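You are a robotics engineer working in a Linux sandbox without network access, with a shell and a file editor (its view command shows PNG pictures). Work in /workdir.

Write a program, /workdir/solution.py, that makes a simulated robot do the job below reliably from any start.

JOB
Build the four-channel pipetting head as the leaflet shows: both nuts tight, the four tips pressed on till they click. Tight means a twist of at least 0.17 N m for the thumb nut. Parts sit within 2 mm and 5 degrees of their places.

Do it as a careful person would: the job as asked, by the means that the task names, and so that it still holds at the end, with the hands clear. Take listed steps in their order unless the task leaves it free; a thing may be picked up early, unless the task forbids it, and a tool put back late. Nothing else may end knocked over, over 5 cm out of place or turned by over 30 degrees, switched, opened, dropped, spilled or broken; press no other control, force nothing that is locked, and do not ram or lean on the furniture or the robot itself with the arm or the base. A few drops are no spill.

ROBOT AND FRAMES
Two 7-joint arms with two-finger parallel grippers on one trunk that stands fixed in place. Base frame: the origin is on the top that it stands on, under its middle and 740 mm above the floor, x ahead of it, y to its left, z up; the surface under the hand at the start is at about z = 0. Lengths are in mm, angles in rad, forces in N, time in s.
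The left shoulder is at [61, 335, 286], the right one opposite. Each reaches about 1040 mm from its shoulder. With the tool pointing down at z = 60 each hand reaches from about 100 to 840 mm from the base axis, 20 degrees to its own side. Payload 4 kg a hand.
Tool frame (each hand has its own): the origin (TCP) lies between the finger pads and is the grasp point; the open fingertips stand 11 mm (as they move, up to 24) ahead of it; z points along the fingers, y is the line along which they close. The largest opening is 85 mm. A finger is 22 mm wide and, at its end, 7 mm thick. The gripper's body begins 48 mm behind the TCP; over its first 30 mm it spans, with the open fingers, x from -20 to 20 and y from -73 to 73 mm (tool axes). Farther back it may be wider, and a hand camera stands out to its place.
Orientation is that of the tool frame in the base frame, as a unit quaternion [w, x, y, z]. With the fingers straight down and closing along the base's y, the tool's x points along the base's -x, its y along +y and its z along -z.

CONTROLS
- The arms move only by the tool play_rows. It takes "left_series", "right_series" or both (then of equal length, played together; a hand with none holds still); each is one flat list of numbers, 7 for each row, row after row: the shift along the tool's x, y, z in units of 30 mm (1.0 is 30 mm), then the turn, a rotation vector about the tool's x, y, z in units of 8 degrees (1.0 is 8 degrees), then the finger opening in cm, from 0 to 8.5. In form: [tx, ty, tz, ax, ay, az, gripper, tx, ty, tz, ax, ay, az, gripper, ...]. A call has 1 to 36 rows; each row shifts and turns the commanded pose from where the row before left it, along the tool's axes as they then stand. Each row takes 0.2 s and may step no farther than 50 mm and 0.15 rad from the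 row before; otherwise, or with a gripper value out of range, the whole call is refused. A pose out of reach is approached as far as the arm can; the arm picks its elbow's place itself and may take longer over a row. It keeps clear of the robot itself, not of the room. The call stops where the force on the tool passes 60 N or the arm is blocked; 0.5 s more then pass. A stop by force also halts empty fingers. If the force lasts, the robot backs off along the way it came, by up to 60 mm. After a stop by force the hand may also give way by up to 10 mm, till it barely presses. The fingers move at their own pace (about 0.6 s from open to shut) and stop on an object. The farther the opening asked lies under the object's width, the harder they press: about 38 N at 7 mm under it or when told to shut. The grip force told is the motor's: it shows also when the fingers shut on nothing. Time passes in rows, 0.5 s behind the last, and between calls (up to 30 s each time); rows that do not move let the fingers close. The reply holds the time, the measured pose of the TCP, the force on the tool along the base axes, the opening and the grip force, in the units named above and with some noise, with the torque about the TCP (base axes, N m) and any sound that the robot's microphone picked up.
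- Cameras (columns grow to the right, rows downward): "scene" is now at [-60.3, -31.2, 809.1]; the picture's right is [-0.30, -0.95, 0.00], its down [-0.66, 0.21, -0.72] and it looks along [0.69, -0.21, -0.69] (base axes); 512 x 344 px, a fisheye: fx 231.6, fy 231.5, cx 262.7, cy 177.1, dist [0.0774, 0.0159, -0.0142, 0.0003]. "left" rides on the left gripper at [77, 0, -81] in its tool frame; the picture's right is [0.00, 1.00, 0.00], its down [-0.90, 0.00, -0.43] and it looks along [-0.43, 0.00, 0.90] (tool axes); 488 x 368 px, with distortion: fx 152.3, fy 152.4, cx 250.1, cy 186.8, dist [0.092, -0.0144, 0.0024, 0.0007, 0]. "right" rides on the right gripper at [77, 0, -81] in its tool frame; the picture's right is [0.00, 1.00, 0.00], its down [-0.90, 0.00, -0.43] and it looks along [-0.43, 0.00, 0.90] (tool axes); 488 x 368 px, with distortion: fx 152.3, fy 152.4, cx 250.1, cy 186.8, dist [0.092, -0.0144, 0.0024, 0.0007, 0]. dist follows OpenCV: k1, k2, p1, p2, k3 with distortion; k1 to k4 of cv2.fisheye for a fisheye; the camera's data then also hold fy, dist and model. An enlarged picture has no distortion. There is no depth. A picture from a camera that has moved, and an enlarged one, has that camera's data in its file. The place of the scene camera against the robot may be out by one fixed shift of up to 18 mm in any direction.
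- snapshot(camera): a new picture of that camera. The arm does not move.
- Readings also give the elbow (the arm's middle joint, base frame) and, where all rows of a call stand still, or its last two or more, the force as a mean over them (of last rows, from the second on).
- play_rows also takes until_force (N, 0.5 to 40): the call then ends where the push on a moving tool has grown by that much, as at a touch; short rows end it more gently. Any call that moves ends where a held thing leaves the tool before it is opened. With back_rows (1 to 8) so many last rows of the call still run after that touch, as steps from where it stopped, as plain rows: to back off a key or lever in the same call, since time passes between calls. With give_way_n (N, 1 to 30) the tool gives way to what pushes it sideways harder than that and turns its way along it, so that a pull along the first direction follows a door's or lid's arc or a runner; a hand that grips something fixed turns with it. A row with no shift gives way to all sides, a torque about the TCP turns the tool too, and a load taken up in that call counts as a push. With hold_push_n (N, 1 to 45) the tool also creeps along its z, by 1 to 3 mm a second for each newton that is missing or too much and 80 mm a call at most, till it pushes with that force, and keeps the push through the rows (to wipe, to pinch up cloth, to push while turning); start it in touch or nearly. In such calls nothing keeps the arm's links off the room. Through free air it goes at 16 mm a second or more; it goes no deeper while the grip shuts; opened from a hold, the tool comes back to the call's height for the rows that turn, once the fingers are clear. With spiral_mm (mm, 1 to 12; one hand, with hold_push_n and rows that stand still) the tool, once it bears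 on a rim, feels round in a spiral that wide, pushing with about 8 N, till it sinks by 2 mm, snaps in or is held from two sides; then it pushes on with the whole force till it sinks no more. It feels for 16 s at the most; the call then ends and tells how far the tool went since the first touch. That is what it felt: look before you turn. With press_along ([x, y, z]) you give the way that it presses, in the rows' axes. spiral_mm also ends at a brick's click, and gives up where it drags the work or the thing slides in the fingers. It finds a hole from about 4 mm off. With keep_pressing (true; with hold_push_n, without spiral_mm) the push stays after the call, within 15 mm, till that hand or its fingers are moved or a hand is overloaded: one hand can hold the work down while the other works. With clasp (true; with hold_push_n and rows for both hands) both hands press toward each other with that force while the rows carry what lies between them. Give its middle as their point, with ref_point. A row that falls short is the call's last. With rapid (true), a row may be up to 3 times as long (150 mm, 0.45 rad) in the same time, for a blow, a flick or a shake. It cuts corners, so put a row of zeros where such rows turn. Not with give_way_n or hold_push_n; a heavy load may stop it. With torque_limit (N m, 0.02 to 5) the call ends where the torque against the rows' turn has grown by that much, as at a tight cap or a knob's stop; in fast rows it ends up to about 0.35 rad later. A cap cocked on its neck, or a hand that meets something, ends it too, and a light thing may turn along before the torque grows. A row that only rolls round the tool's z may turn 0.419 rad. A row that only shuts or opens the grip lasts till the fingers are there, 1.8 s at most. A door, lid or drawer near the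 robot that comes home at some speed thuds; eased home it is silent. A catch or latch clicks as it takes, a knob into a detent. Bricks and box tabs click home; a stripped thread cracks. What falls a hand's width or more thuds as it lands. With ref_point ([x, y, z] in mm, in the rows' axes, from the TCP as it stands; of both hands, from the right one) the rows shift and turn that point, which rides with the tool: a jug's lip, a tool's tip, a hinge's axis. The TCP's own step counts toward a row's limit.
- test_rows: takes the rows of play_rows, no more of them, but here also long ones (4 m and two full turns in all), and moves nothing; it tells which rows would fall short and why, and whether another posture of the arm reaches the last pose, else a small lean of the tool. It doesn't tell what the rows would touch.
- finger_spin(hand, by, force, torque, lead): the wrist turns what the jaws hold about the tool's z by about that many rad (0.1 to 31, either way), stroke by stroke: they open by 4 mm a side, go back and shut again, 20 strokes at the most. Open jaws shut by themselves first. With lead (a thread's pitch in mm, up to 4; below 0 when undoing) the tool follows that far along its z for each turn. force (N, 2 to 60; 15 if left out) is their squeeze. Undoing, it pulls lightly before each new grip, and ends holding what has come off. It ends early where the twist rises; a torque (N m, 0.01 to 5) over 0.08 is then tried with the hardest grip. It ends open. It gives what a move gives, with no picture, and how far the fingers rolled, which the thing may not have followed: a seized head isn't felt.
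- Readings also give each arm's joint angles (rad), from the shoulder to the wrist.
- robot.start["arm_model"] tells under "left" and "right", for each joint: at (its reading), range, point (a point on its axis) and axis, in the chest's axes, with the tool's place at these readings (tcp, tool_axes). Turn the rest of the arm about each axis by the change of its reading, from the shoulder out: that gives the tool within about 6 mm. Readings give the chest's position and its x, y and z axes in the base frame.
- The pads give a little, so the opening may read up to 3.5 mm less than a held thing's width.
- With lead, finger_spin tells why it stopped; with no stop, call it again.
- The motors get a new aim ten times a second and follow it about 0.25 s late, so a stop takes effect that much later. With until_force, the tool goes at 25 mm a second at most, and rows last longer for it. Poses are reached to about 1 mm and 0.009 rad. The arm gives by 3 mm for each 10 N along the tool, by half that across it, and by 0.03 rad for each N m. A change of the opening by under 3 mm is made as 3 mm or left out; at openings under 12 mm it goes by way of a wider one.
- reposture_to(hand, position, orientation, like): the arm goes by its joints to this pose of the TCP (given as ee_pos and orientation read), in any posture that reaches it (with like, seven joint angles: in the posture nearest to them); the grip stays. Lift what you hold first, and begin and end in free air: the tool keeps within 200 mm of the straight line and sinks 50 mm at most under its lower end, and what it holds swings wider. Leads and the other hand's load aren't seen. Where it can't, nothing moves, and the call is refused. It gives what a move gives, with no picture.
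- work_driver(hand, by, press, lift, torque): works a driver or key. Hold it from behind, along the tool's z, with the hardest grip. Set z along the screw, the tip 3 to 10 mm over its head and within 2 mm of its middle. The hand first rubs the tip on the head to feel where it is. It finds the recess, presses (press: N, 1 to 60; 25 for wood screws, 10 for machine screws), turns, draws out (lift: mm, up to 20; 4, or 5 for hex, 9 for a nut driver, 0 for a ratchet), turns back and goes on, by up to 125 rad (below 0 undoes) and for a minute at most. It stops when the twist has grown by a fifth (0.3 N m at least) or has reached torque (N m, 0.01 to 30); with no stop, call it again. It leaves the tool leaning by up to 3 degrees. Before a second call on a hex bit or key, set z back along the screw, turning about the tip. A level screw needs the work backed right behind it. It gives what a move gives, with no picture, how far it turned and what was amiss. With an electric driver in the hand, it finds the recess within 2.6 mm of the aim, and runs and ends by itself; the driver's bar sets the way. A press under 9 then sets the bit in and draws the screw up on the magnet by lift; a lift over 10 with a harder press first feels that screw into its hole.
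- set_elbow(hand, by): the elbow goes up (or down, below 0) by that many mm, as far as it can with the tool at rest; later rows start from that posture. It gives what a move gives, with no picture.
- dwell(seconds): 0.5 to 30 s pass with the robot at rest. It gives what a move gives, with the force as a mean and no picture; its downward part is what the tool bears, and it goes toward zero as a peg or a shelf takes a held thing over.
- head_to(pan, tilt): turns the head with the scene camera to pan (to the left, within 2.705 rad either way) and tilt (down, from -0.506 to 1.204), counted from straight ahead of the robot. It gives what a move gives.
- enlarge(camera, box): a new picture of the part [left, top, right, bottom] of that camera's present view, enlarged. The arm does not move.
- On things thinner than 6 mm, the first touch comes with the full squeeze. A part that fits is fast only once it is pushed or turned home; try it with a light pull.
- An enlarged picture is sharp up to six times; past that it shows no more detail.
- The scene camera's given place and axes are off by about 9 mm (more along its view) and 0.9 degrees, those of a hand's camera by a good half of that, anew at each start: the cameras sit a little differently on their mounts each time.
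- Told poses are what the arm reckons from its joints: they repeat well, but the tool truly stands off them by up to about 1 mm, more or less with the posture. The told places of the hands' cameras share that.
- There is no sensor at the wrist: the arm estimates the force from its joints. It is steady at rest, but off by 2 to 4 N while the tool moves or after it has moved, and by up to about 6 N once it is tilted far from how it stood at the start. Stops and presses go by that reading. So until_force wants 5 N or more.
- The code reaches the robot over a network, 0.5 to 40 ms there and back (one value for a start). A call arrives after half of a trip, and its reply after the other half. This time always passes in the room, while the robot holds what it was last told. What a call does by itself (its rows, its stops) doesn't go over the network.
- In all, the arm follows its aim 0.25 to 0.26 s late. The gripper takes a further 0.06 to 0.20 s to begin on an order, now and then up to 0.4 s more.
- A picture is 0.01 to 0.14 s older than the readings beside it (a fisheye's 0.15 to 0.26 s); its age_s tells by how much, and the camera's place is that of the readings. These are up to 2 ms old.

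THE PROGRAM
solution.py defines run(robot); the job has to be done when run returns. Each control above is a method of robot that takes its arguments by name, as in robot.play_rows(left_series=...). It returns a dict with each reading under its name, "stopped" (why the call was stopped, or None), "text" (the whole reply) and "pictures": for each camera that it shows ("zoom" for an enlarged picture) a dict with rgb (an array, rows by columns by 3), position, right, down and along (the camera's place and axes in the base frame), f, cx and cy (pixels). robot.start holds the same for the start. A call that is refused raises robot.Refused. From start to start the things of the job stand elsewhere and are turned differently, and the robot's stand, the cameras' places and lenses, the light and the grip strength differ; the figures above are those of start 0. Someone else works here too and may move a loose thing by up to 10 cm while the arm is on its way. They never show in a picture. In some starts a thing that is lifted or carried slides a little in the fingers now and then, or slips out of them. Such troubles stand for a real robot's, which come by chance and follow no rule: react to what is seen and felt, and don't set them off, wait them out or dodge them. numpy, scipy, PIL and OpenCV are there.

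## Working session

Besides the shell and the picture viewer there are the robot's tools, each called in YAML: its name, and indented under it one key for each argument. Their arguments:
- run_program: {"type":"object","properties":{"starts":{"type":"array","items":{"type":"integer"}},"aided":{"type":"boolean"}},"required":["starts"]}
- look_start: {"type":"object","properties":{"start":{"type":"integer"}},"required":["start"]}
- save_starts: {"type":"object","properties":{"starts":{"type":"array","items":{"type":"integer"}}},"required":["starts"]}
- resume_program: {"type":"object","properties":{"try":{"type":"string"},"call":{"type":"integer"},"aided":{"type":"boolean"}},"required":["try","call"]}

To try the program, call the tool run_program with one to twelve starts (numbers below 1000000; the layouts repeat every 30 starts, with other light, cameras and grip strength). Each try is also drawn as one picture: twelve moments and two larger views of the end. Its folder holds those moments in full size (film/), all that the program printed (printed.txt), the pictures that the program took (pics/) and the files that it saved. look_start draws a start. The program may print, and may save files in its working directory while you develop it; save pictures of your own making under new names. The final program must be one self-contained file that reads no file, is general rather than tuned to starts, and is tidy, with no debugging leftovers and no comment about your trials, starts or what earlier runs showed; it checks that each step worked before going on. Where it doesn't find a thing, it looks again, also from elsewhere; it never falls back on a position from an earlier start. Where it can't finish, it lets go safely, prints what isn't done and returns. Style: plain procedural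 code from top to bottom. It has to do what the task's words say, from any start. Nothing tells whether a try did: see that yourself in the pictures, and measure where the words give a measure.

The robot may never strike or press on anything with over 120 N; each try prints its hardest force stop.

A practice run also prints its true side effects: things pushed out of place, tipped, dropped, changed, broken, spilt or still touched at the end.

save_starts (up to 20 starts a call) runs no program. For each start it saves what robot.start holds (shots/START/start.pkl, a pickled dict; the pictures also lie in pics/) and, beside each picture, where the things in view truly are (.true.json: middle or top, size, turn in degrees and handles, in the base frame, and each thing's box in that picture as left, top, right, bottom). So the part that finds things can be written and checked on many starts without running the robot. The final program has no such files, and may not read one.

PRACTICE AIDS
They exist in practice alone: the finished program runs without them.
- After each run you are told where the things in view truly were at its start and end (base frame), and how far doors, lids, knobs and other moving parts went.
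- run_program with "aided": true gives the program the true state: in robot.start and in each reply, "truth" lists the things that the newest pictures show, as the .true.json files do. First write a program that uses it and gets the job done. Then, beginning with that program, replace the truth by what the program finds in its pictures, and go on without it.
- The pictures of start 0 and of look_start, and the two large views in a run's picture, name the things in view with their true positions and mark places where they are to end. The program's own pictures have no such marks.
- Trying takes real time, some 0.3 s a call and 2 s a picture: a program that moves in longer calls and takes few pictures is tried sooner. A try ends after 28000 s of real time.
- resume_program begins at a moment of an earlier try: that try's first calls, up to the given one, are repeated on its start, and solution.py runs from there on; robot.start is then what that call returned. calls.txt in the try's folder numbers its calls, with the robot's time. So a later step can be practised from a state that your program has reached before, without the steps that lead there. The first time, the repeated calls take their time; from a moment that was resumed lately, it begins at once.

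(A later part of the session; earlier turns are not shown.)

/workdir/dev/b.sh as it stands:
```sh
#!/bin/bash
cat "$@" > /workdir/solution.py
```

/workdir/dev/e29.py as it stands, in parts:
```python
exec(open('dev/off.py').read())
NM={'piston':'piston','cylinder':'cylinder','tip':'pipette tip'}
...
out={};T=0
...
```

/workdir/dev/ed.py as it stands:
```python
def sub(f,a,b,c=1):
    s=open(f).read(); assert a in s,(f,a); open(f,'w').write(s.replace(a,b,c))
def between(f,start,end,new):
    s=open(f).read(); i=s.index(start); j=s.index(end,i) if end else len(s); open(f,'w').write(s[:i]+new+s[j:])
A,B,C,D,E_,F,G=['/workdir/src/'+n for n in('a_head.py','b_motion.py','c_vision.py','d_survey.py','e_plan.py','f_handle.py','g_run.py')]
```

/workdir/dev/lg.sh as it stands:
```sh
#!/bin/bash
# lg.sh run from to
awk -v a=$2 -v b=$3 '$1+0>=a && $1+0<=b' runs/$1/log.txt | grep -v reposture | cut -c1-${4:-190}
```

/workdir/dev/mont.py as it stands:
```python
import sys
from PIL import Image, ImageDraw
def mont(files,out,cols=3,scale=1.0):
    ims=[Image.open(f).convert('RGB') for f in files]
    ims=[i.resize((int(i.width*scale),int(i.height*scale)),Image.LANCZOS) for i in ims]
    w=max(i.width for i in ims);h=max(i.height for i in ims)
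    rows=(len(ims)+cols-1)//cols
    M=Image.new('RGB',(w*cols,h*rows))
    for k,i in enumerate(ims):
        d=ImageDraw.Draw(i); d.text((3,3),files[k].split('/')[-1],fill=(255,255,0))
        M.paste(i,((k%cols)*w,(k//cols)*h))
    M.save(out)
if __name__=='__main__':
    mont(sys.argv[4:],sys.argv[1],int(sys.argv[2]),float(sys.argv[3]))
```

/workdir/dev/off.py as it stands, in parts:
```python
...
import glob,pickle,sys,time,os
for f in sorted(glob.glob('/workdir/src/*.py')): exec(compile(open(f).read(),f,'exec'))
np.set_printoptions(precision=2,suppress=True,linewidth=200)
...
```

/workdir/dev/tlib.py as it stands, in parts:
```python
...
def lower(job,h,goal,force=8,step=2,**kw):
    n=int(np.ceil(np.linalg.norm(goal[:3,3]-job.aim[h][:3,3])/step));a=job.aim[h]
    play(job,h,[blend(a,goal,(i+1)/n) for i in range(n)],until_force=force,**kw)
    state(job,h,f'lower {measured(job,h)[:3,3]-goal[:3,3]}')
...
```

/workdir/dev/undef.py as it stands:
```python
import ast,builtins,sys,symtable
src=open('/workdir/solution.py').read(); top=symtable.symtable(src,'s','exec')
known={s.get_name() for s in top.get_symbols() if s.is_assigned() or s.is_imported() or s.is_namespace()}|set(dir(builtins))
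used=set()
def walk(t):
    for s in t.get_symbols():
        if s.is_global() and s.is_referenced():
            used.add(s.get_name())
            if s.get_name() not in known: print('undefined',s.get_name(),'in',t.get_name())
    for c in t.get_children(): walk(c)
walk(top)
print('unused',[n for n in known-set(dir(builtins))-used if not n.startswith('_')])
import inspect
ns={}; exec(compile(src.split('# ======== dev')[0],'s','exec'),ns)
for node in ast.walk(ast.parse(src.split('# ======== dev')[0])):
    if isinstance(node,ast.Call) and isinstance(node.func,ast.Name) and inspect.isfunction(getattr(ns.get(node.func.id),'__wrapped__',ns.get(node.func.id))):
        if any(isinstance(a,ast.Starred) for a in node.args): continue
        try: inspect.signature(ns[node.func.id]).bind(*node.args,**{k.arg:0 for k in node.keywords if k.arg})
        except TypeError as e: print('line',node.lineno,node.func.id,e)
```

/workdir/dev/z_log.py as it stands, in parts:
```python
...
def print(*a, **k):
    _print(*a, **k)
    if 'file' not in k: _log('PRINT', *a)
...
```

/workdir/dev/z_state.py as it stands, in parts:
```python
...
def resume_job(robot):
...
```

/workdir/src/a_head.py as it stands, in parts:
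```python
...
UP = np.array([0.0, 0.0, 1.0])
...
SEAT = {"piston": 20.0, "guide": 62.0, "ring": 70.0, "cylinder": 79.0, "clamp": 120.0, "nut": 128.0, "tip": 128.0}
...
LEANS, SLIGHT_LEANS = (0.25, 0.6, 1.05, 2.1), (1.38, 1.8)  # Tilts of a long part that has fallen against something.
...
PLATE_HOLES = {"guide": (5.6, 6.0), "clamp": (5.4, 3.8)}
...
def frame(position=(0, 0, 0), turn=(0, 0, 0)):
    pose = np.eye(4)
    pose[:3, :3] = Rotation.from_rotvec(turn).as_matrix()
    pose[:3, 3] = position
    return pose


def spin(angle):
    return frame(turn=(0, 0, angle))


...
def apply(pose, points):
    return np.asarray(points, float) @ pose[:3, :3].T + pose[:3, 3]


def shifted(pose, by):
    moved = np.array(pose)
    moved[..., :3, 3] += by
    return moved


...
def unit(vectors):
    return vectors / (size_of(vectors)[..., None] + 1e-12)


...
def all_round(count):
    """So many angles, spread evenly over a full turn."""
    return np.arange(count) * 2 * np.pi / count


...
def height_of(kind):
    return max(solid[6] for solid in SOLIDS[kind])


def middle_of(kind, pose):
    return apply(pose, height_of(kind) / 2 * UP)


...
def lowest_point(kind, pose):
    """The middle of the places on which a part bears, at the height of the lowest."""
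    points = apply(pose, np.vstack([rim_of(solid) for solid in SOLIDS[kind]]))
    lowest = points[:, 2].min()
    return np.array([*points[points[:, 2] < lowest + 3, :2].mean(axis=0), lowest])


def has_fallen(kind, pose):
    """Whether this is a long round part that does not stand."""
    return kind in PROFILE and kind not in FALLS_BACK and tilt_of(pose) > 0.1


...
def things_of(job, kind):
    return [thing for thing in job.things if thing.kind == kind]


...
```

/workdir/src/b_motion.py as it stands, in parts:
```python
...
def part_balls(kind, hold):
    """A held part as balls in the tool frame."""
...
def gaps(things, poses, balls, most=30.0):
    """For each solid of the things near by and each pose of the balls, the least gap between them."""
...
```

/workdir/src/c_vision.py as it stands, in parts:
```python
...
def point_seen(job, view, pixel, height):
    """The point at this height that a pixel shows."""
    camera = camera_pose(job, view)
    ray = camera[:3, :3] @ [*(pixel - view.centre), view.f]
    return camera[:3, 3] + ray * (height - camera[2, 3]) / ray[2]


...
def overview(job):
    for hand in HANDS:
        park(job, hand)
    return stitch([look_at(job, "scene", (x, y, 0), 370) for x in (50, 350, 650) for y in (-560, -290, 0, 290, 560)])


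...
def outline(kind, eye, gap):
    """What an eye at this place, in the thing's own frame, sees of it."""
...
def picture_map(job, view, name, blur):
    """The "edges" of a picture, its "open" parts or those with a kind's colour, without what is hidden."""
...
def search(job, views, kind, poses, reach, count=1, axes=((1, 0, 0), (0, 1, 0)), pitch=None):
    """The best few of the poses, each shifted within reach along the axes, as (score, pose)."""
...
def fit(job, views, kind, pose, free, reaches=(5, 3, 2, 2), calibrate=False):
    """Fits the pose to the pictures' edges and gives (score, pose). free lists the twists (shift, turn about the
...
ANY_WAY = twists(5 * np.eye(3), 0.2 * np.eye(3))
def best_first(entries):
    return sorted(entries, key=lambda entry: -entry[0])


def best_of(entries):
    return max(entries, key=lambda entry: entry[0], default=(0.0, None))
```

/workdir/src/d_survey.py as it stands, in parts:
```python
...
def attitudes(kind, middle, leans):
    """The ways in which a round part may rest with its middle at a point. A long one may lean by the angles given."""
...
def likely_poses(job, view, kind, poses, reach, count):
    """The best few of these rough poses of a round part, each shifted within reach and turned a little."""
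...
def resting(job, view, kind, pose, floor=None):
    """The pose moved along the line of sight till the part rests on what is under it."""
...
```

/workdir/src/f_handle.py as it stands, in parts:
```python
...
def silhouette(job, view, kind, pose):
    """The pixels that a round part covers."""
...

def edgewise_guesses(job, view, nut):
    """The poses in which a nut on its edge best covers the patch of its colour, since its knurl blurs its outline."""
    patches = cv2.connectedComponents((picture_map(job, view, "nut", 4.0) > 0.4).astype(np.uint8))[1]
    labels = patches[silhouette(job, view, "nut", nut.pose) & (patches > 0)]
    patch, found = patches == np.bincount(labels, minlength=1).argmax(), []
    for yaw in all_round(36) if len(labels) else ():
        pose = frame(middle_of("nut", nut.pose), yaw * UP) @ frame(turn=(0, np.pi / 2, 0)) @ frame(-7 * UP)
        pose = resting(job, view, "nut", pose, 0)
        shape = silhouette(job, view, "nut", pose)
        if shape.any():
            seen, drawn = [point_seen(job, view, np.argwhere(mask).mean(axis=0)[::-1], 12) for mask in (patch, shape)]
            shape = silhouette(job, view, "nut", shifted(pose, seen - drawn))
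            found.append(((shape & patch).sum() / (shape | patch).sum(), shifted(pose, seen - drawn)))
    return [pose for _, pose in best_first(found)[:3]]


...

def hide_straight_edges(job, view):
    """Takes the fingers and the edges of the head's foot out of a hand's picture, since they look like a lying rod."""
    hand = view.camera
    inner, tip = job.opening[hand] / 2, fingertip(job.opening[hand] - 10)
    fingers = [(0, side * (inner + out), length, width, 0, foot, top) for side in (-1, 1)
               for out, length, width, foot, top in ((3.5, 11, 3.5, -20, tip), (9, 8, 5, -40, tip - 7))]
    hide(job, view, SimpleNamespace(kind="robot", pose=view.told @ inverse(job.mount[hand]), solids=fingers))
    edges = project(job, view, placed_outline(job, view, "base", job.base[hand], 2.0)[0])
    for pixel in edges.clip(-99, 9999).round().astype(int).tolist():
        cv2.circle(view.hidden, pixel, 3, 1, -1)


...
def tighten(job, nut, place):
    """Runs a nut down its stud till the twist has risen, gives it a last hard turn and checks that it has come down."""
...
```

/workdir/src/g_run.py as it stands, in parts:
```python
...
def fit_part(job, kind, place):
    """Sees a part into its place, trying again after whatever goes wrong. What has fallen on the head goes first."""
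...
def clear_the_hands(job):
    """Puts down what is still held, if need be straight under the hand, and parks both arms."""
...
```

```bash
cd /workdir && python3 - <<'EOF'
exec(open('dev/ed.py').read())
between(F,'def edgewise_guesses','def hide_straight_edges','''def edgewise_guesses(job, view, nut, floor):
    """The poses in which a nut on its edge best covers the patch of its colour, since its knurl blurs its outline."""
    patches = cv2.connectedComponents((picture_map(job, view, "nut", 4.0) > 0.4).astype(np.uint8))[1]
    labels = patches[silhouette(job, view, "nut", nut.pose) & (patches > 0)]
    patch, found = patches == np.bincount(labels, minlength=1).argmax(), []
    for yaw in all_round(36) if len(labels) else ():
        pose = frame(middle_of("nut", nut.pose), yaw * UP) @ frame(turn=(0, np.pi / 2, 0)) @ frame(-7 * UP)
        pose = resting(job, view, "nut", pose, floor)
        shape = silhouette(job, view, "nut", pose)
        if shape.any():
            seen, drawn = [point_seen(job, view, np.argwhere(mask).mean(axis=0)[::-1], pose[2, 3])
                           for mask in (patch, shape)]
            shape = silhouette(job, view, "nut", shifted(pose, seen - drawn))
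            found.append(((shape & patch).sum() / (shape | patch).sum(), shifted(pose, seen - drawn)))
    return [pose for _, pose in best_first(found)[:3]]


def guesses(job, view, thing):
    """The poses of a thing, near the noted one, that match one picture best."""
    kind = thing.kind
    if kind in PLATE_HOLES:
        turned = [thing.pose @ spin(yaw) for yaw in np.arange(-0.09, 0.1, 0.03)]
        return [pose for _, pose in search(job, [view], kind, turned, 14, 4)]
    leans, reach, count = (LEANS + SLIGHT_LEANS, 34, 10) if has_fallen(kind, thing.pose) else ((), 12, 4)
    lowest = lowest_point(kind, thing.pose)[2]
    floor = lowest if lowest > SEAT["guide"] else None
    poses = [resting(job, view, kind, pose, floor) for pose in attitudes(kind, middle_of(kind, thing.pose), leans)]
    as_noted = search(job, [view], kind, [thing.pose], 12)[0][1]
    edgewise = edgewise_guesses(job, view, thing, floor or 0) if kind == "nut" else []
    return [as_noted, *likely_poses(job, view, kind, poses, reach, count), *edgewise]


''')
EOF
cat dev/z_state.py dev/mkres.py; ls runs/034_start155/dbg | sed -n '90,110p'; sed -n 505,520p runs/034_start155/calls.txt
```

```text
import base64, zlib
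_STATE = pickle.loads(zlib.decompress(base64.b64decode(b'eJzNWQdUFFcXXsrSRMWG2BCsWFBUFAv4JgKhDE0Wu4jbYBe3uUVBRfBgAR1sjF3AXwKWE435LYiFWYklv41Y4xECVjAuAaOJHqPiP2UX2IVhVw5GhzLMvfc9vu979943s5NiuWV4fwZ5JKFuiJVSIJTEKdBo/G+mMlHGV6BIR5ZQLBPxw9hivkLG5vLRTHRIJEpEWy4QSngoHsjmiPgoYimTKvCTo0QlliWOiOFK5fwRYpVIKWTL5exEFLGPkfO5UolCKVdxlfgsCJOMRBFrCY8KyURhxirU14yDrkEjUTfYDLaELVejgg4Ik0egIQaZx45H09MovwVi5o2GhYUFf8QP8hfMUKKcdN8UitILwDDpaPs4FIeBWCv4fEkMJxENQ6wUUpGQRwoLM2BGaBkT/4YZwbu1mNkqjoBJySqwQZhyKUeqRAV2gvYCB0ISQWd9QXp+JRQFfcMELjgnkhT55YX/uCvRBoMz7B4abEZYzPGrQNgRpyCE1xMGb9xBxnjiiswiY7yDT9QRijQy8vWkseSw8SRrWZkLt3oe94NSQHZ2xtuzH2vrGRX2v9SrIlsJ5VB27KI2Tuc/Ufp9LWM3DBlyrSMyq9E8n66MAqbONjpl5sKdiUvYGTcEqFkp5EhKsQCoxxjywKWbTLihlt2GozvtII6d8OQAiH2E9DQ3SXNR+kpbi/jsWBHfWBr+WPQt8vQ7FPTbe/vitLoK4Lp80/9sj2uwTZm7rCvSUiAX0l6L/ZeMWwk8XRNv3n+wCeMUnfnV86CXWifbvpCZz5ac0ABS648VgBK9Y5PFaElsghhnI8XzNrwVr6+0ZuvLcjFbJDLCK48miUJ6+p+OCl9Tn0T5BknkuaXT8zVTQts0ifAl2xp6xpxghBfFSgsDPoLwlqloKWD+t/WhRp36ELNeo4S+peyYjpLOf/uU10enQSvUhuBaTUUwXb/NKZRsfANpGfyCeeWrHzKvgwjPsccW92oAd6zd8/3v+6ZAUyk7EGrjdP4gHvZ01St5G60DjpXLl+CNh6zp4PNkWsFMeCxZTx3I1mVoIP7whu3Is1WTPiZncxcYoX7jlF/4xF3lwDk3//WqntX11JOiIbNIewnUh7IDXZzOf2l3TcXGvpIm1D+2irpA2KiRzYZHk2d7nGDwOWLXraKkwCvPnhoH28NOOi/co1mXpsWBGtqBcDfaUXA3miGAfghodojeOglkLS9R3Z3NMm+bYjBibvSq0MMN2RlYutHV8soiSGsH77VxOv9GPz9F+n6hmk76T18iwWK9/LJQCmVG0osOe9bmOIeMCQm02Gf/sX1nZZ7ICHY3yHTsje8gAiCnq8RxDb9waHQjEQB1025ZDvDoxjcYFnhKRhku27rWUe/dx/uyC0JP3Wd3waNQRVwbUhdsbgvchRucbj28v5gWt3dfnwOgWvbV4Y7bzlz3+DW93s8nXRn1ZCbns+FGrGRChVIqMVIpwcU30co4MUheMSzpZaMG+m7zocTjWUpIa8eCtHE6f4HqwOP48hlN4L3XNmJqLxpjInzDW21rgwrBATvALMNKONI6ak6i6copOfTUYgOnnBU7T207aoKCtoA9zv+jpGQPPexh4064Pzzj97XBZjnvF87dSw/bTZKTuuvV8M8FG2HGqYQ8Y49VayKn7V86KB2sDfpQym4E/prksT9RBemUHUvTxtX/W5b3uv6nmz5W6UBR53DTwUfXP0R11D1VGdzfy4WSuFayuT7sJyf1Fno23mETzsR8aFrTemxSmhaGUTbkHuccSx74ha3hTX7FFyzk5E/gI6hsC9htUsj/Puw2KeTWw0ZsuIkioYTHl3/JHQ1jmY5fb0ezwX+G6N3z6T6mGBIAheeTpWGwv8WbmzEYX7AyPoVrvC2O9RPB0zbdkTVRc/fQtylx5e1Kv3dN60MHijypvxD4qz9aKA7m0YPf7e6U4Fzj/hnBI0yuiC029oT0eXe8eabjj0YFZfpbnIVEZeyTOTr0JffTbrLX06PnfXP36PbD82nRF4hLT4h70fmbRd9Q4vbUpyN6ZOI9Wp1JV8wnF9ocoucy97R6oVfaODUdRglOpXRRjOlc4r3ITOIjlgK+iIeGIdYiqUIZw8YXowl8i1UkeKeu187P2AAWQBFFl5QDJ72qB0dO6km+SRHxY5ub4d9KRWOH9oUGUy6ME7SMk67Z7rt38E+bFvbzZdw+UeXLmuLUNdtPwalCrGVs+QLiHhAXNz6YyK4WIN8Pii8O87gJymZOv+xRWYx55lr5pUbUALm728qD3VMgD/6rH96ezMNW+PhnjsuvxSy2/R03sGcxJtqSYRfClkEVSwPDU/NrQLbT1U6HpuR6Lx5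5gfOMe5N6yI1Ip5FeH3L8VCMgdyo2uy7yuQbeRfS8myB8DLJSwhc+in4GbBOPlfTetQS6XFSQVB5+EQyt3KtZK/sdq0IkXZ5sewQiXPslaRKD1A+0IM87g+kzu5z0XqQFScobbhpIFZ4AfDYv0SRVMVdSLdAtmlJVN1Xuac1w10EJUGggZUf8KFV1/kGb+bkCdGETQL+UkYlAxakXt42q90tItUDINEpV3XD7rg/S0wcqob8AZb+loVTV+VNemnnbTZyvpgNJqoqZBlKF2JMvUGO4UpFUJSdborD5ZtIdMY/1bHj7KejV3LtP+58PZUEv03dAUcxMiFSh+aXCJ4xfhnvwERNnZEH+drugDLutUAu6NRph9ngvBHz3QIprOyFtyUllfEnjkguAvqFokrMFQGOp11YqxIrDlsv5vPrAaJSMiEZViB1Xiru4SqFUYlKSzXHrvPofvDtcvhC4a0gXDhhQZtH/4Apf4FoxenvJiY5qh0MrD13owsFS0SffEXF3T0Wejf8AQNxfp5QPuebQ6z+GMrMTfLF7xb1yCmwhDOn+fD7Rbc4nJpsfYD/HTFk/o0l241mefSU+6dq1l4qOuESBjO5ek8qKFNiZkcM1j9IfYOOevHu7WxWFZb64UKHB48Z2n/B7wJiFWPLF37oeOGoLXdojZsQVKkBJ2uon6RMWgoGzHQfcweMGuI3NPFpk4huyZjKqAWHydcfhK+tqQf6MgYsYSZkg/3qWo9v3Lj5Vq14WyK+PgrR2TBc3+/m5jOF1LmdThGPe39lopxZrr49qx73RNu09VgXJ4O9RTcqk+TKwYAvFJq36Lw/f/JPOvQk4yRdHjf+zGOszxb16VmANIJ8PHFOggH5HY8uYedgSr9R7P+fVYnUau/ZBY4oxMv/myCD+MP+Xs3NqgDokdOKsefPBzru8JCizjRt26ZP2fbe1KwZZV4bEux+uBazCWt+RJSwsqmrMjqRJCVDuU8oeeENW/p92xVjZvPIHoz2mYhf6aE72yBep+1ZS8b5yyh47YXDEB7y1XCM/HZ9lEki8YYulKonSJFU72axd8LaMBbIuJv5UWlWNLVpd2K1YWYq5WEd2OBLCgu4szYivwxc19dz0UY/msEA+lq2+PXgcYFit8ZCsrQH2+5cffigcCqoG1ywkxr10gqf/VlUNeMSqrI4yKQmMqvriDfooNZQFLt8J+DX/aTWm7jhhfbvlpZgHsbS3IqE0Ruc4AqQLY2yOxQ+hgHGWVRSeAAMGufa3MIuNGzr69B6PxVrzWB3wccUd3u3d97SaavyQaSBVqhH/B5QGik4=')))
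def resume_job(robot):
    r = _Robot(robot)
    job = SimpleNamespace(**_STATE, robot=r, raised_at=None) if 'raised_at' not in _STATE else SimpleNamespace(**_STATE, robot=r)
    job.reading = robot.dwell(seconds=0.5); _D.job = job
    job.lens = {c: robot.snapshot(camera=c)['pictures'][c] for c in ('left', 'right', 'scene')}
    job.aim = {h: measured(job, h) for h in HANDS}
    job.opening = {h: job.reading[h + '_opening'] for h in HANDS}
    return job

# usage: mkres.py dump.pkl > dev/z_state.py ; embeds a job state and gives resume_job(robot)
import sys,pickle,base64,glob,zlib
D=pickle.load(open(glob.glob(sys.argv[1])[0],'rb'))
print("import base64, zlib\n_STATE = pickle.loads(zlib.decompress(base64.b64decode(%r)))" % base64.b64encode(zlib.compress(pickle.dumps(D['job']))))
print('''def resume_job(robot):
    r = _Robot(robot)
    job = SimpleNamespace(**_STATE, robot=r, raised_at=None) if 'raised_at' not in _STATE else SimpleNamespace(**_STATE, robot=r)
    job.reading = robot.dwell(seconds=0.5); _D.job = job
    job.lens = {c: robot.snapshot(camera=c)['pictures'][c] for c in ('left', 'right', 'scene')}
    job.aim = {h: measured(job, h) for h in HANDS}
    job.opening = {h: job.reading[h + '_opening'] for h in HANDS}
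    return job
''')
045_loc.pkl
046_held.jpg
046_held.pkl
047_seat.jpg
047_seat.pkl
048_loc.jpg
048_loc.pkl
049_held.jpg
049_held.pkl
050_seat.jpg
050_seat.pkl
051_loc.jpg
051_loc.pkl
052_ovw.pkl
052_upd.jpg
053_seat.jpg
053_seat.pkl
054_upd.jpg
054_upd.pkl
055_loc.jpg
055_loc.pkl
505 900.5 s test_rows
506 900.5 s test_rows
507 901.4 s play_rows
508 904.4 s play_rows
509 905.7 s play_rows
510 907.4 s play_rows
511 907.5 s test_rows
512 907.6 s test_rows
513 911.1 s play_rows
514 912.7 s play_rows
515 914.0 s play_rows
516 915.5 s play_rows
517 915.6 s test_rows
518 918.3 s play_rows
519 920.6 s reposture_to
520 920.7 s enlarge
```

```bash
cd /workdir && python3 dev/mkres.py runs/034_start155/dbg/052_ovw.pkl > dev/z_state.py && cat > dev/z_res.py <<'EOF'
def run(robot):
    job = resume_job(robot)
    view = overview(job); job.first_overview = SimpleNamespace(light=view.light.astype(np.float16), hidden=view.hidden * 0)
    try:
        fit_part(job, 'nut', 78.0); tighten(job, job.things[-1], 78.0)
    except Trouble as t: print('Stopped', t)
    clear_the_hands(job)
EOF
dev/b.sh src/*.py; python3 dev/undef.py; dev/b.sh src/*.py dev/z_log.py dev/z_state.py dev/z_res.py
```

```text
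unused ['run']
```

resume_program:
  try: "034_start155"
  call: 519
  aided: true

```text
start 155: the program ran to its end; ended at 1263 s after 129 calls; force stops 0; side effects: none; picture: runs/035_start155/film.png
truly, at the start (base frame, mm): piston middle [292.0, 284.0, 46.0], turned 61.0 degrees; seal ring middle [234.0, 63.0, 5.0], turned 3.0 degrees; cylinder middle [426.0, -225.0, 32.0], turned 2.0 degrees; piston middle [272.0, 247.0, 46.0], turned 61.0 degrees; seal ring middle [382.0, 210.0, 5.0], turned -60.0 degrees; cylinder middle [254.0, -225.0, 32.0], turned -157.0 degrees; piston middle [251.0, 210.0, 46.0], turned 61.0 degrees; seal ring middle [368.0, 486.0, 5.0], turned -171.0 degrees; cylinder middle [456.0, -175.0, 32.0], turned 90.0 degrees; piston middle [231.0, 173.0, 46.0], turned 61.0 degrees; seal ring middle [495.0, 130.0, 5.0], turned -17.0 degrees; cylinder middle [361.0, 39.0, 40.0], turned -108.0 degrees; guide plate middle [487.0, 310.0, 18.0], turned -104.0 degrees; clamp plate middle [545.0, 296.0, 18.0], turned -104.0 degrees; pipette tip middle [400.0, -147.0, 54.0], turned 81.0 degrees; pipette tip middle [394.0, -188.0, 54.0], turned 81.0 degrees
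truly, at the end (base frame, mm): seal ring middle [330.0, 41.0, 75.0], turned -59.0 degrees; cylinder middle [330.0, 41.0, 111.0], turned 113.0 degrees; seal ring middle [330.0, 15.0, 75.0], turned 114.0 degrees; cylinder middle [330.0, 14.0, 111.0], turned 151.0 degrees; guide plate middle [330.0, 55.0, 66.0], turned -90.0 degrees; clamp plate middle [330.0, 55.0, 124.0], turned -90.0 degrees; thumb nut middle [330.0, -23.0, 134.0], turned -62.0 degrees; thumb nut middle [330.0, 133.0, 134.0], turned -18.0 degrees
```

```bash
cd /workdir; grep -v "feel\|held\|reposture" runs/035_start155/log.txt | cut -c1-200; R=runs/035_start155/dbg; python3 dev/mont.py /tmp/m1.jpg 4 0.45 $(ls $R/*_loc.jpg $R/*_seat.jpg | sort | head -16)
```

```text
 921.6 c30 update scene 0.3 masked gone [] missing ['nut'] 001_upd.jpg 0s
 933.4 c33 seat nut 0.11 [ 0.94 -1.26  0.  ] TRUE d=[  6.91 -22.77   5.3 ] tilt 180 002_seat.jpg real 1451
 936.3 c36   plan nut [324.48  -0.04 142.  ] ('right', np.float64(6.5), False) 5s
 952.1 c43 locate nut right 0.48 [322.97   0.24 141.95] tilt 3.14 moved [-1.5   0.29 -0.05] TRUE d=[-0.02  0.25 -0.05] tilt 180 003_loc.jpg
 952.1 c43   plan nut [322.97   0.24 141.95] ('right', np.float64(6.5), False) 5s
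 952.1 c44 grasp nut right hold [ 1.09  0.   17.7 ] lean -2.10 tilt 1.04 roll -0.28 strain 0.36
 982.7 c59 seat nut 0.41 [ 4.79 -0.72 -0.11] TRUE d=[-6.52  0.25  0.04] tilt 90 005_seat.jpg real 1538
 982.7 c59 set_down nut [429.45 148.25  12.  ] 1.56
 982.7 c59   plan nut [429.45 148.25  12.  ] ('left', np.float64(3.6), False) 6s
1004.9 c69 locate nut left 0.70 [435.76 149.15  12.  ] tilt 1.57 moved [ 6.38  0.9  -0.  ] TRUE d=[-0.14  1.15  0.04] tilt 90 006_loc.jpg
1004.9 c69   plan nut [435.76 149.15  12.  ] ('left', np.float64(3.0), False) 2s
1004.9 c70 grasp nut left hold [-6.46  0.   26.81] lean -0.80 tilt 0.77 roll 0.27 strain 0.24
1031.6 c85 seat nut 0.58 [-3.3   2.93 -0.48] TRUE d=[ 2.8  -2.51  0.  ] tilt 0 008_seat.jpg real 1619
1031.6 c85 set_down nut [429.8  -45.51   0.  ] 0.00
1036.9 c92 locate nut left 0.84 [426.26 -42.63   0.  ] tilt 0.00 moved [-3.53  2.87  0.  ] TRUE d=[-0.74  0.37  0.  ] tilt 0 009_loc.jpg
1036.9 c93 grasp nut left hold [ 0.    0.   24.74] lean -0.00 tilt 0.00 roll -0.38 strain 0.00
1056.6 c107 seat nut 0.75 [-0.    0.12  0.26] TRUE d=[-0.27  0.29  0.3 ] tilt 0 011_seat.jpg real 1662
1065.9 c112     finger_spin left 1127.7 [ 0.46  0.59 -0.7   1.73  0.45  0.99  1.51] [330.0, -22.9, 158.5] fingers rolled: 16.005 strokes: 6
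1134.4 c114     finger_spin left 1196.0 [ 0.35  0.67 -0.9   1.74  0.61  1.04  2.  ] [330.2, -22.8, 154.5] fingers rolled: 16.005 strokes: 6
1203.6 c116     finger_spin stopped: the twist at the wrist rose to the torque asked for
1203.6 c116     finger_spin left 1232.8 [ 0.56  0.55 -0.55  1.74  0.36  0.94  0.85] [330.0, -23.0, 153.7] fingers rolled: 5.672 strokes: 4
1238.3 c118     finger_spin stopped: the twist at the wrist rose to the torque asked for
1238.3 c118     finger_spin left 1250.8 [ 0.86  0.49 -0.09  1.76  0.06  0.89 -0.68] [330.0, -22.7, 153.6] fingers rolled: 0.262 strokes: 2
1257.1 c122 tightened [329.73 -22.71 128.  ] TRUE d=[-0.27  0.29  1.  ] tilt 0
```

View /tmp/m1.jpg

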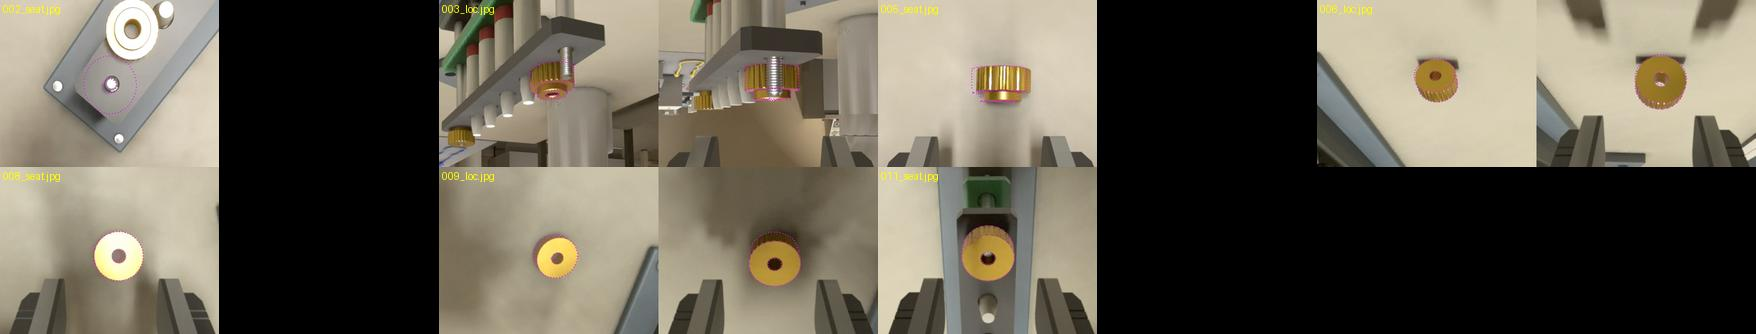

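```bash
cd /workdir && dev/lg.sh 034_start153 395 520 260; sed -n '338,356p' runs/034_start153/calls.txt
```

```text
 395.1 c303   feel 9 touch off [-0.   -0.64 56.91] F [-0.5, -0.2, 2.4] foot 116.4
 398.5 c308   held 1 0.48 0.54 d [-0.31 -0.04 -1.22] dlean -0.013 open 30.8 TRUE d=[ 0.15  0.45 -4.89] tilt 19 024_held.jpg
 403.4 c310   feel 9 touch off [-0.5   0.36 56.21] F [-2.0, 0.8, -0.3] foot 115.7
 408.5 c313   feel 9 touch off [ 0.29  0.19 78.81] F [0.2, -0.5, 1.0] foot 138.3
 414.4 c316   feel 9 touch off [-0.04 -0.74 57.21] F [0.3, 0.1, 1.5] foot 116.7
 417.8 c321   held 1 0.46 0.53 d [-0.03  0.06 -1.77] dlean -0.006 open 30.8 TRUE d=[ 0.5   0.32 -4.99] tilt 19 025_held.jpg
 422.9 c323   feel 9 touch off [ 0.26 -0.58 54.61] F [1.0, -0.1, 0.2] foot 114.1
 430.0 c326   feel 9 touch off [ 0.5   0.42 50.71] F [1.3, -0.2, 2.4] foot 110.2
 436.8 c329   feel 9 touch off [-0.67  1.05 54.71] F [0.6, 3.0, -1.0] foot 114.2
 442.8 c336   held 1 0.24 0.49 d [-1.81  0.23  3.73] dlean -0.327 open 30.0 TRUE d=[-0.28 -0.67  0.51] tilt 21 026_held.jpg
 445.4 c339   held 2 0.18 0.43 d [-1.12  0.05  6.6 ] dlean -0.211 open 30.0 TRUE d=[ 0.38 -2.85  1.51] tilt 19 027_held.jpg
 451.0 c344   MOVEFAIL right at [339.  -46.2 181.3] goal [330.18 -43.81 178.7 ] [-0.03  0.01  0.04] [ 0.7   0.35 -0.14  1.88  0.08  0.89  0.67] ["right joints allow a turn about the tool's z of: [5.061, -3.491]"]
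 451.0 c344 PRINT Trying again: the right hand did not get to [330. -44. 179.] (out of reach).
 462.1 c351   MOVEFAIL right at [ 511.6 -461.4   47.2] goal [ 506.77 -468.98   49.79] [ 0.02 -0.02 -0.04] [-0.18  0.72  0.15  1.74 -0.12  0.71  1.42] ["right joints allow a turn about the tool's z of: [5.411, -2.618]"]
 468.7 c354 PRINT Trying again: the right hand did not get to [ 507. -469.   50.] (out of reach).
 478.2 c359   held 1 0.27 0.29 d [ 0.04 -0.03  5.1 ] dlean 0.000 open 30.0 TRUE d=[-3.56 -0.02  1.51] tilt 12 028_held.jpg
 481.5 c361   feel 8  off [-0.28 -0.56  1.71] F [-0.9, -0.2, 6.2] foot 1.0
 485.6 c364 seat guide 0.75 [ 4.28  0.07 -0.04] TRUE d=[-4.15 -0.28  0.69] tilt 0 029_seat.jpg real 959
 485.6 c364 set_down guide [ 506.88 -469.3     0.69] 0.01
 490.2 c371 locate guide right 0.81 [ 511.53 -469.33    0.  ] tilt 0.00 moved [ 4.68 -0.05 -0.69] TRUE d=[ 0.53 -0.33  0.  ] tilt 0 030_loc.jpg
 490.2 c372 grasp guide right hold [ 0.   0.  24.2] lean -0.00 tilt 0.00 roll 0.31 strain 0.00
 494.4 c375   feel 9  off [-0.03 -0.27  0.7 ] F [1.0, 0.5, 1.6] 
 504.7 c381   held 1 0.64 0.64 d [-0.03  0.04 -0.18] dlean 0.000 open 30.0 TRUE d=[0.1  0.58 0.1 ] tilt 0 031_held.jpg
 513.2 c383   feel 9 touch off [-0.3   0.38  2.5 ] F [1.0, -0.9, 3.5] foot 62.0
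 517.0 c386 seat guide 0.52 [-0.17 -0.67 -0.07] TRUE d=[ 0.5   0.65 -0.  ] tilt 0 032_seat.jpg real 1027
338 445.4 s play_rows
339 445.4 s enlarge
340 445.6 s test_rows
341 447.6 s play_rows
342 448.7 s play_rows
343 449.8 s play_rows
344 451.0 s play_rows
345 452.5 s play_rows
346 452.7 s test_rows
347 452.8 s test_rows
348 458.7 s play_rows
349 459.9 s play_rows
350 461.0 s play_rows
351 462.1 s play_rows
352 462.2 s test_rows
353 466.4 s play_rows
354 468.7 s reposture_to
355 470.3 s play_rows
356 470.4 s test_rows
```

```bash
cd /workdir && dev/lg.sh 034_start153 330 398 230;  R=runs/034_start153/dbg; python3 dev/mont.py /tmp/m1.jpg 3 0.8 $(ls $R/02[0-8]*.jpg | grep -v upd)
```

```text
 333.5 c247 seat piston 0.32 [-0.58  0.32 -0.05] TRUE d=[-0.29  0.02 -0.5 ] tilt 0 019_seat.jpg real 647
 340.8 c254 locate guide left 0.86 [429.42 195.1   14.  ] tilt 0.00 moved [-0.59  1.73  0.  ] TRUE d=[-0.58  0.1   0.  ] tilt 0 020_loc.jpg
 340.8 c255 grasp guide left hold [ 0.   0.  22.4] lean -0.00 tilt 0.00 roll -1.22 strain 0.35
 344.9 c258   feel 9  off [0.18 0.8  0.8 ] F [1.7, -0.8, 0.4] 
 351.9 c263 DROP guide [332.4 -38.  170.9]
 351.9 c264     play_rows stopped: None heard: thud
 354.8 c265 PRINT Trying again: simulated slip.
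 361.9 c284 update scene 0.3 masked gone [('ring', array([403.04,   3.46,   0.  ]))] missing [] 021_upd.jpg 4s
 361.9 c284     new guide [407.85 -28.82  14.  ] tilt 0.00 TRUE d=[-9.15  1.18  9.  ] tilt 19
 361.9 c284     new ring [433.18   3.76   3.64] tilt 0.50 TRUE d=[-2.67  0.57  2.59] tilt 0
 378.3 c291 locate guide right 0.71 [417.27 -29.8    0.  ] tilt 0.00 moved [  9.43  -0.98 -14.  ] TRUE d=[ 0.27  0.2  -5.  ] tilt 19 022_loc.jpg
 378.3 c292 grasp guide right hold [ 0.   0.  24.2] lean -0.00 tilt 0.00 roll 0.88 strain 0.00
 382.5 c295   feel 9  off [ 1.13 -0.4   0.4 ] F [0.4, -0.1, 1.0] 
 390.2 c301   held 1 0.48 0.49 d [-0.   -0.03 -0.63] dlean 0.000 open 30.8 TRUE d=[ 0.27  0.73 -5.09] tilt 19 023_held.jpg
 395.1 c303   feel 9 touch off [-0.   -0.64 56.91] F [-0.5, -0.2, 2.4] foot 116.4
```

View /tmp/m1.jpg

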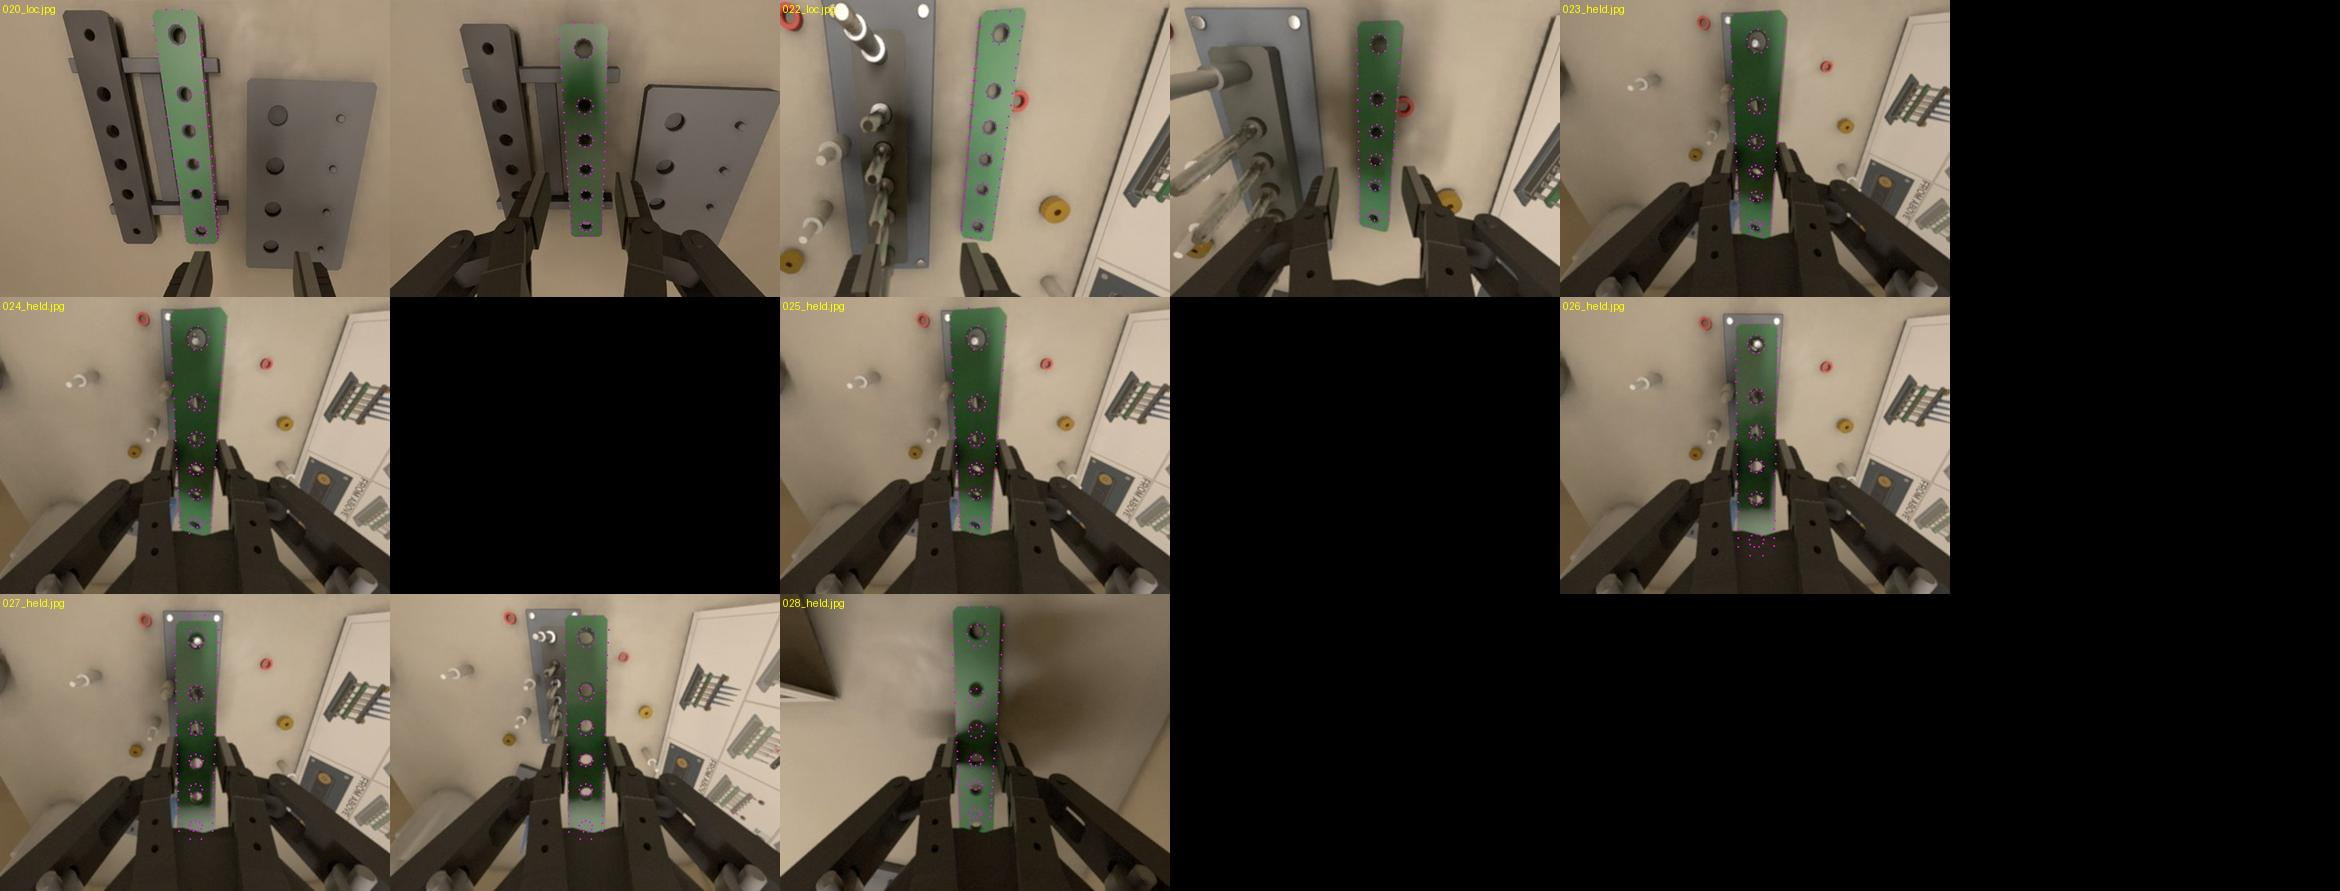

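```bash
cd /workdir && python3 - <<'EOF'
exec(open('dev/ed.py').read())
between(F,'def best_fallen','def locate','''def credible(job, kind, score, pose):
    """The (score, pose) of a fallen part, which counts for less if it lies within the table or the head's foot."""
    depth = -gaps(things_of(job, "table") + things_of(job, "base"), pose[None], part_balls(kind, np.eye(4))).min()
    return score - 0.03 * np.clip(depth - 2, 0, 4), pose


def best_fallen(job, views, kind, found):
    """The best of the (score, pose) of a fallen part, also tried with either end a little higher or lower."""
    found = best_first(credible(job, kind, *entry) for entry in found)
    for (_, pose), end, turn in product(found[:2], (0, height_of(kind)), (-0.15, 0.15)):
        pivot = apply(pose, end * UP)
        tipped = frame(pivot, turn * unit(np.cross(UP, pose[:3, 2]))) @ shifted(pose, -pivot)
        found.append(credible(job, kind, *fit(job, views, kind, tipped, ANY_WAY, (8, 5, 3, 2, 2))))
    return best_of(found)


''')
EOF
dev/b.sh src/*.py; python3 dev/undef.py; awk 'length>120' src/*.py; diff -u old/src_033/f_handle.py src/f_handle.py | grep '^[+-]' | head -130; (python3 dev/e29.py new3 > /tmp/n3.out 2>&1 &); cat > dev/e31.py <<'EOF'
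# locate on ordinary dumps: old source against new
import subprocess,sys,pickle,glob,numpy as np
src=open('dev/off.py').read()
res={}
for name,d in (('old','/workdir/old/src_033'),('new','/workdir/src')):
    g={}; exec(src.replace('/workdir/src',d),g); out={}
    for p in sorted(glob.glob('runs/033_start12[067]/dbg/*_loc.pkl')+glob.glob('runs/034_start1[57][348]/dbg/*_loc.pkl')):
        job,D=g['undump'](p); th=D['thing']
        if g['has_fallen'](th.kind,th.pose): continue
        out[p]=(th.kind,*g['locate'](job,D['views'],th))
    res[name]=out
n=0
for p,(k,s,pose) in res['old'].items():
    _,s2,p2=res['new'][p]; n+=1
    if abs(s-s2)>.01 or not np.allclose(pose,p2,atol=.2): print(p,k,round(s,2),round(s2,2),pose[:3,3].round(1),p2[:3,3].round(1),pose[:3,2].round(2),p2[:3,2].round(2))
print(n,'compared')
EOF
python3 dev/e31.py; sleep 100; cat /tmp/n3.out | head -1
```

```text
unused ['run']
--- old/src_033/f_handle.py	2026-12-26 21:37:34.904688112 +0000
+++ src/f_handle.py	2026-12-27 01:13:12.657418627 +0000
+def silhouette(job, view, kind, pose):
+    """The pixels that a round part covers."""
+    shape = np.zeros_like(view.hidden)
+    for (radius, foot), (_, top) in zip(PROFILE[kind], PROFILE[kind][1:]):
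+        pixels = project(job, view, apply(pose, rim_of((0, 0, 0, 0, radius, foot, top))))
+        cv2.fillConvexPoly(shape, cv2.convexHull(pixels.astype(np.int32)), 1)
+    return shape > 0
+
+
+def edgewise_guesses(job, view, nut, floor):
+    """The poses in which a nut on its edge best covers the patch of its colour, since its knurl blurs its outline."""
+    patches = cv2.connectedComponents((picture_map(job, view, "nut", 4.0) > 0.4).astype(np.uint8))[1]
+    labels = patches[silhouette(job, view, "nut", nut.pose) & (patches > 0)]
+    patch, found = patches == np.bincount(labels, minlength=1).argmax(), []
+    for yaw in all_round(36) if len(labels) else ():
+        pose = frame(middle_of("nut", nut.pose), yaw * UP) @ frame(turn=(0, np.pi / 2, 0)) @ frame(-7 * UP)
+        pose = resting(job, view, "nut", pose, floor)
+        shape = silhouette(job, view, "nut", pose)
+        if shape.any():
+            seen, drawn = [point_seen(job, view, np.argwhere(mask).mean(axis=0)[::-1], pose[2, 3])
+                           for mask in (patch, shape)]
+            shape = silhouette(job, view, "nut", shifted(pose, seen - drawn))
+            found.append(((shape & patch).sum() / (shape | patch).sum(), shifted(pose, seen - drawn)))
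+    return [pose for _, pose in best_first(found)[:3]]
+
+
-    fallen = has_fallen(kind, thing.pose)
-    poses = [resting(job, view, kind, pose) for pose in attitudes(kind, middle_of(kind, thing.pose), fallen)]
+    leans, reach, count = (LEANS + SLIGHT_LEANS, 34, 10) if has_fallen(kind, thing.pose) else ((), 12, 4)
+    lowest = lowest_point(kind, thing.pose)[2]
+    floor = lowest if lowest > SEAT["guide"] else None
+    poses = [resting(job, view, kind, pose, floor) for pose in attitudes(kind, middle_of(kind, thing.pose), leans)]
-    return [as_noted, *likely_poses(job, view, kind, poses, 34 if fallen else 12, 4)]
+    edgewise = edgewise_guesses(job, view, thing, floor or 0) if kind == "nut" else []
+    return [as_noted, *likely_poses(job, view, kind, poses, reach, count), *edgewise]
+
+
+def hide_straight_edges(job, view):
+    """Takes the fingers and the edges of the head's foot out of a hand's picture, since they look like a lying rod."""
+    hand = view.camera
+    inner, tip = job.opening[hand] / 2, fingertip(job.opening[hand] - 10)
+    fingers = [(0, side * (inner + out), length, width, 0, foot, top) for side in (-1, 1)
+               for out, length, width, foot, top in ((3.5, 11, 3.5, -20, tip), (9, 8, 5, -40, tip - 7))]
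+    hide(job, view, SimpleNamespace(kind="robot", pose=view.told @ inverse(job.mount[hand]), solids=fingers))
+    edges = project(job, view, placed_outline(job, view, "base", job.base[hand], 2.0)[0])
+    for pixel in edges.clip(-99, 9999).round().astype(int).tolist():
+        cv2.circle(view.hidden, pixel, 3, 1, -1)
+
+
+def credible(job, kind, score, pose):
+    """The (score, pose) of a fallen part, which counts for less if it lies within the table or the head's foot."""
+    depth = -gaps(things_of(job, "table") + things_of(job, "base"), pose[None], part_balls(kind, np.eye(4))).min()
+    return score - 0.03 * np.clip(depth - 2, 0, 4), pose
+
+
+def best_fallen(job, views, kind, found):
+    """The best of the (score, pose) of a fallen part, also tried with either end a little higher or lower."""
+    found = best_first(credible(job, kind, *entry) for entry in found)
+    for (_, pose), end, turn in product(found[:2], (0, height_of(kind)), (-0.15, 0.15)):
+        pivot = apply(pose, end * UP)
+        tipped = frame(pivot, turn * unit(np.cross(UP, pose[:3, 2]))) @ shifted(pose, -pivot)
+        found.append(credible(job, kind, *fit(job, views, kind, tipped, ANY_WAY, (8, 5, 3, 2, 2))))
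+    return best_of(found)
-    kind, near, found = thing.kind, views[1], []
-    for view, other in (views[::-1], views) if has_fallen(thing.kind, thing.pose) else (views[::-1],):
+    kind, near, fallen, found = thing.kind, views[1], has_fallen(thing.kind, thing.pose), []
+    for view in views if fallen else ():
+        hide_straight_edges(job, view)
+    for view, other in (views[::-1], views) if fallen else (views[::-1],):
-    score, pose = best_of(found)
+    score, pose = best_fallen(job, views, kind, found) if fallen else best_of(found)
179 compared
```

```bash
cd /workdir && head -1 /tmp/n3.out; dev/b.sh src/*.py; python3 dev/undef.py; awk 'length>120' solution.py | wc -l; wc -l solution.py; grep -n "open(\|pickle\|truth\|print(" solution.py; rm -rf old/src_036; cp -r src old/src_036; cp solution.py old/solution_036.py; md5sum solution.py
```

```text
unused ['run']
0
1918 solution.py
1883:            print(f"Trying again: {trouble}.")
1915:        print("The pipetting head is built.")
1917:        print(f"Stopped: {trouble}. Not done:", ", ".join(NAME[kind] for kind, _ in steps_left))
9341660af5983877da60c21f79d0d34a  solution.py
```

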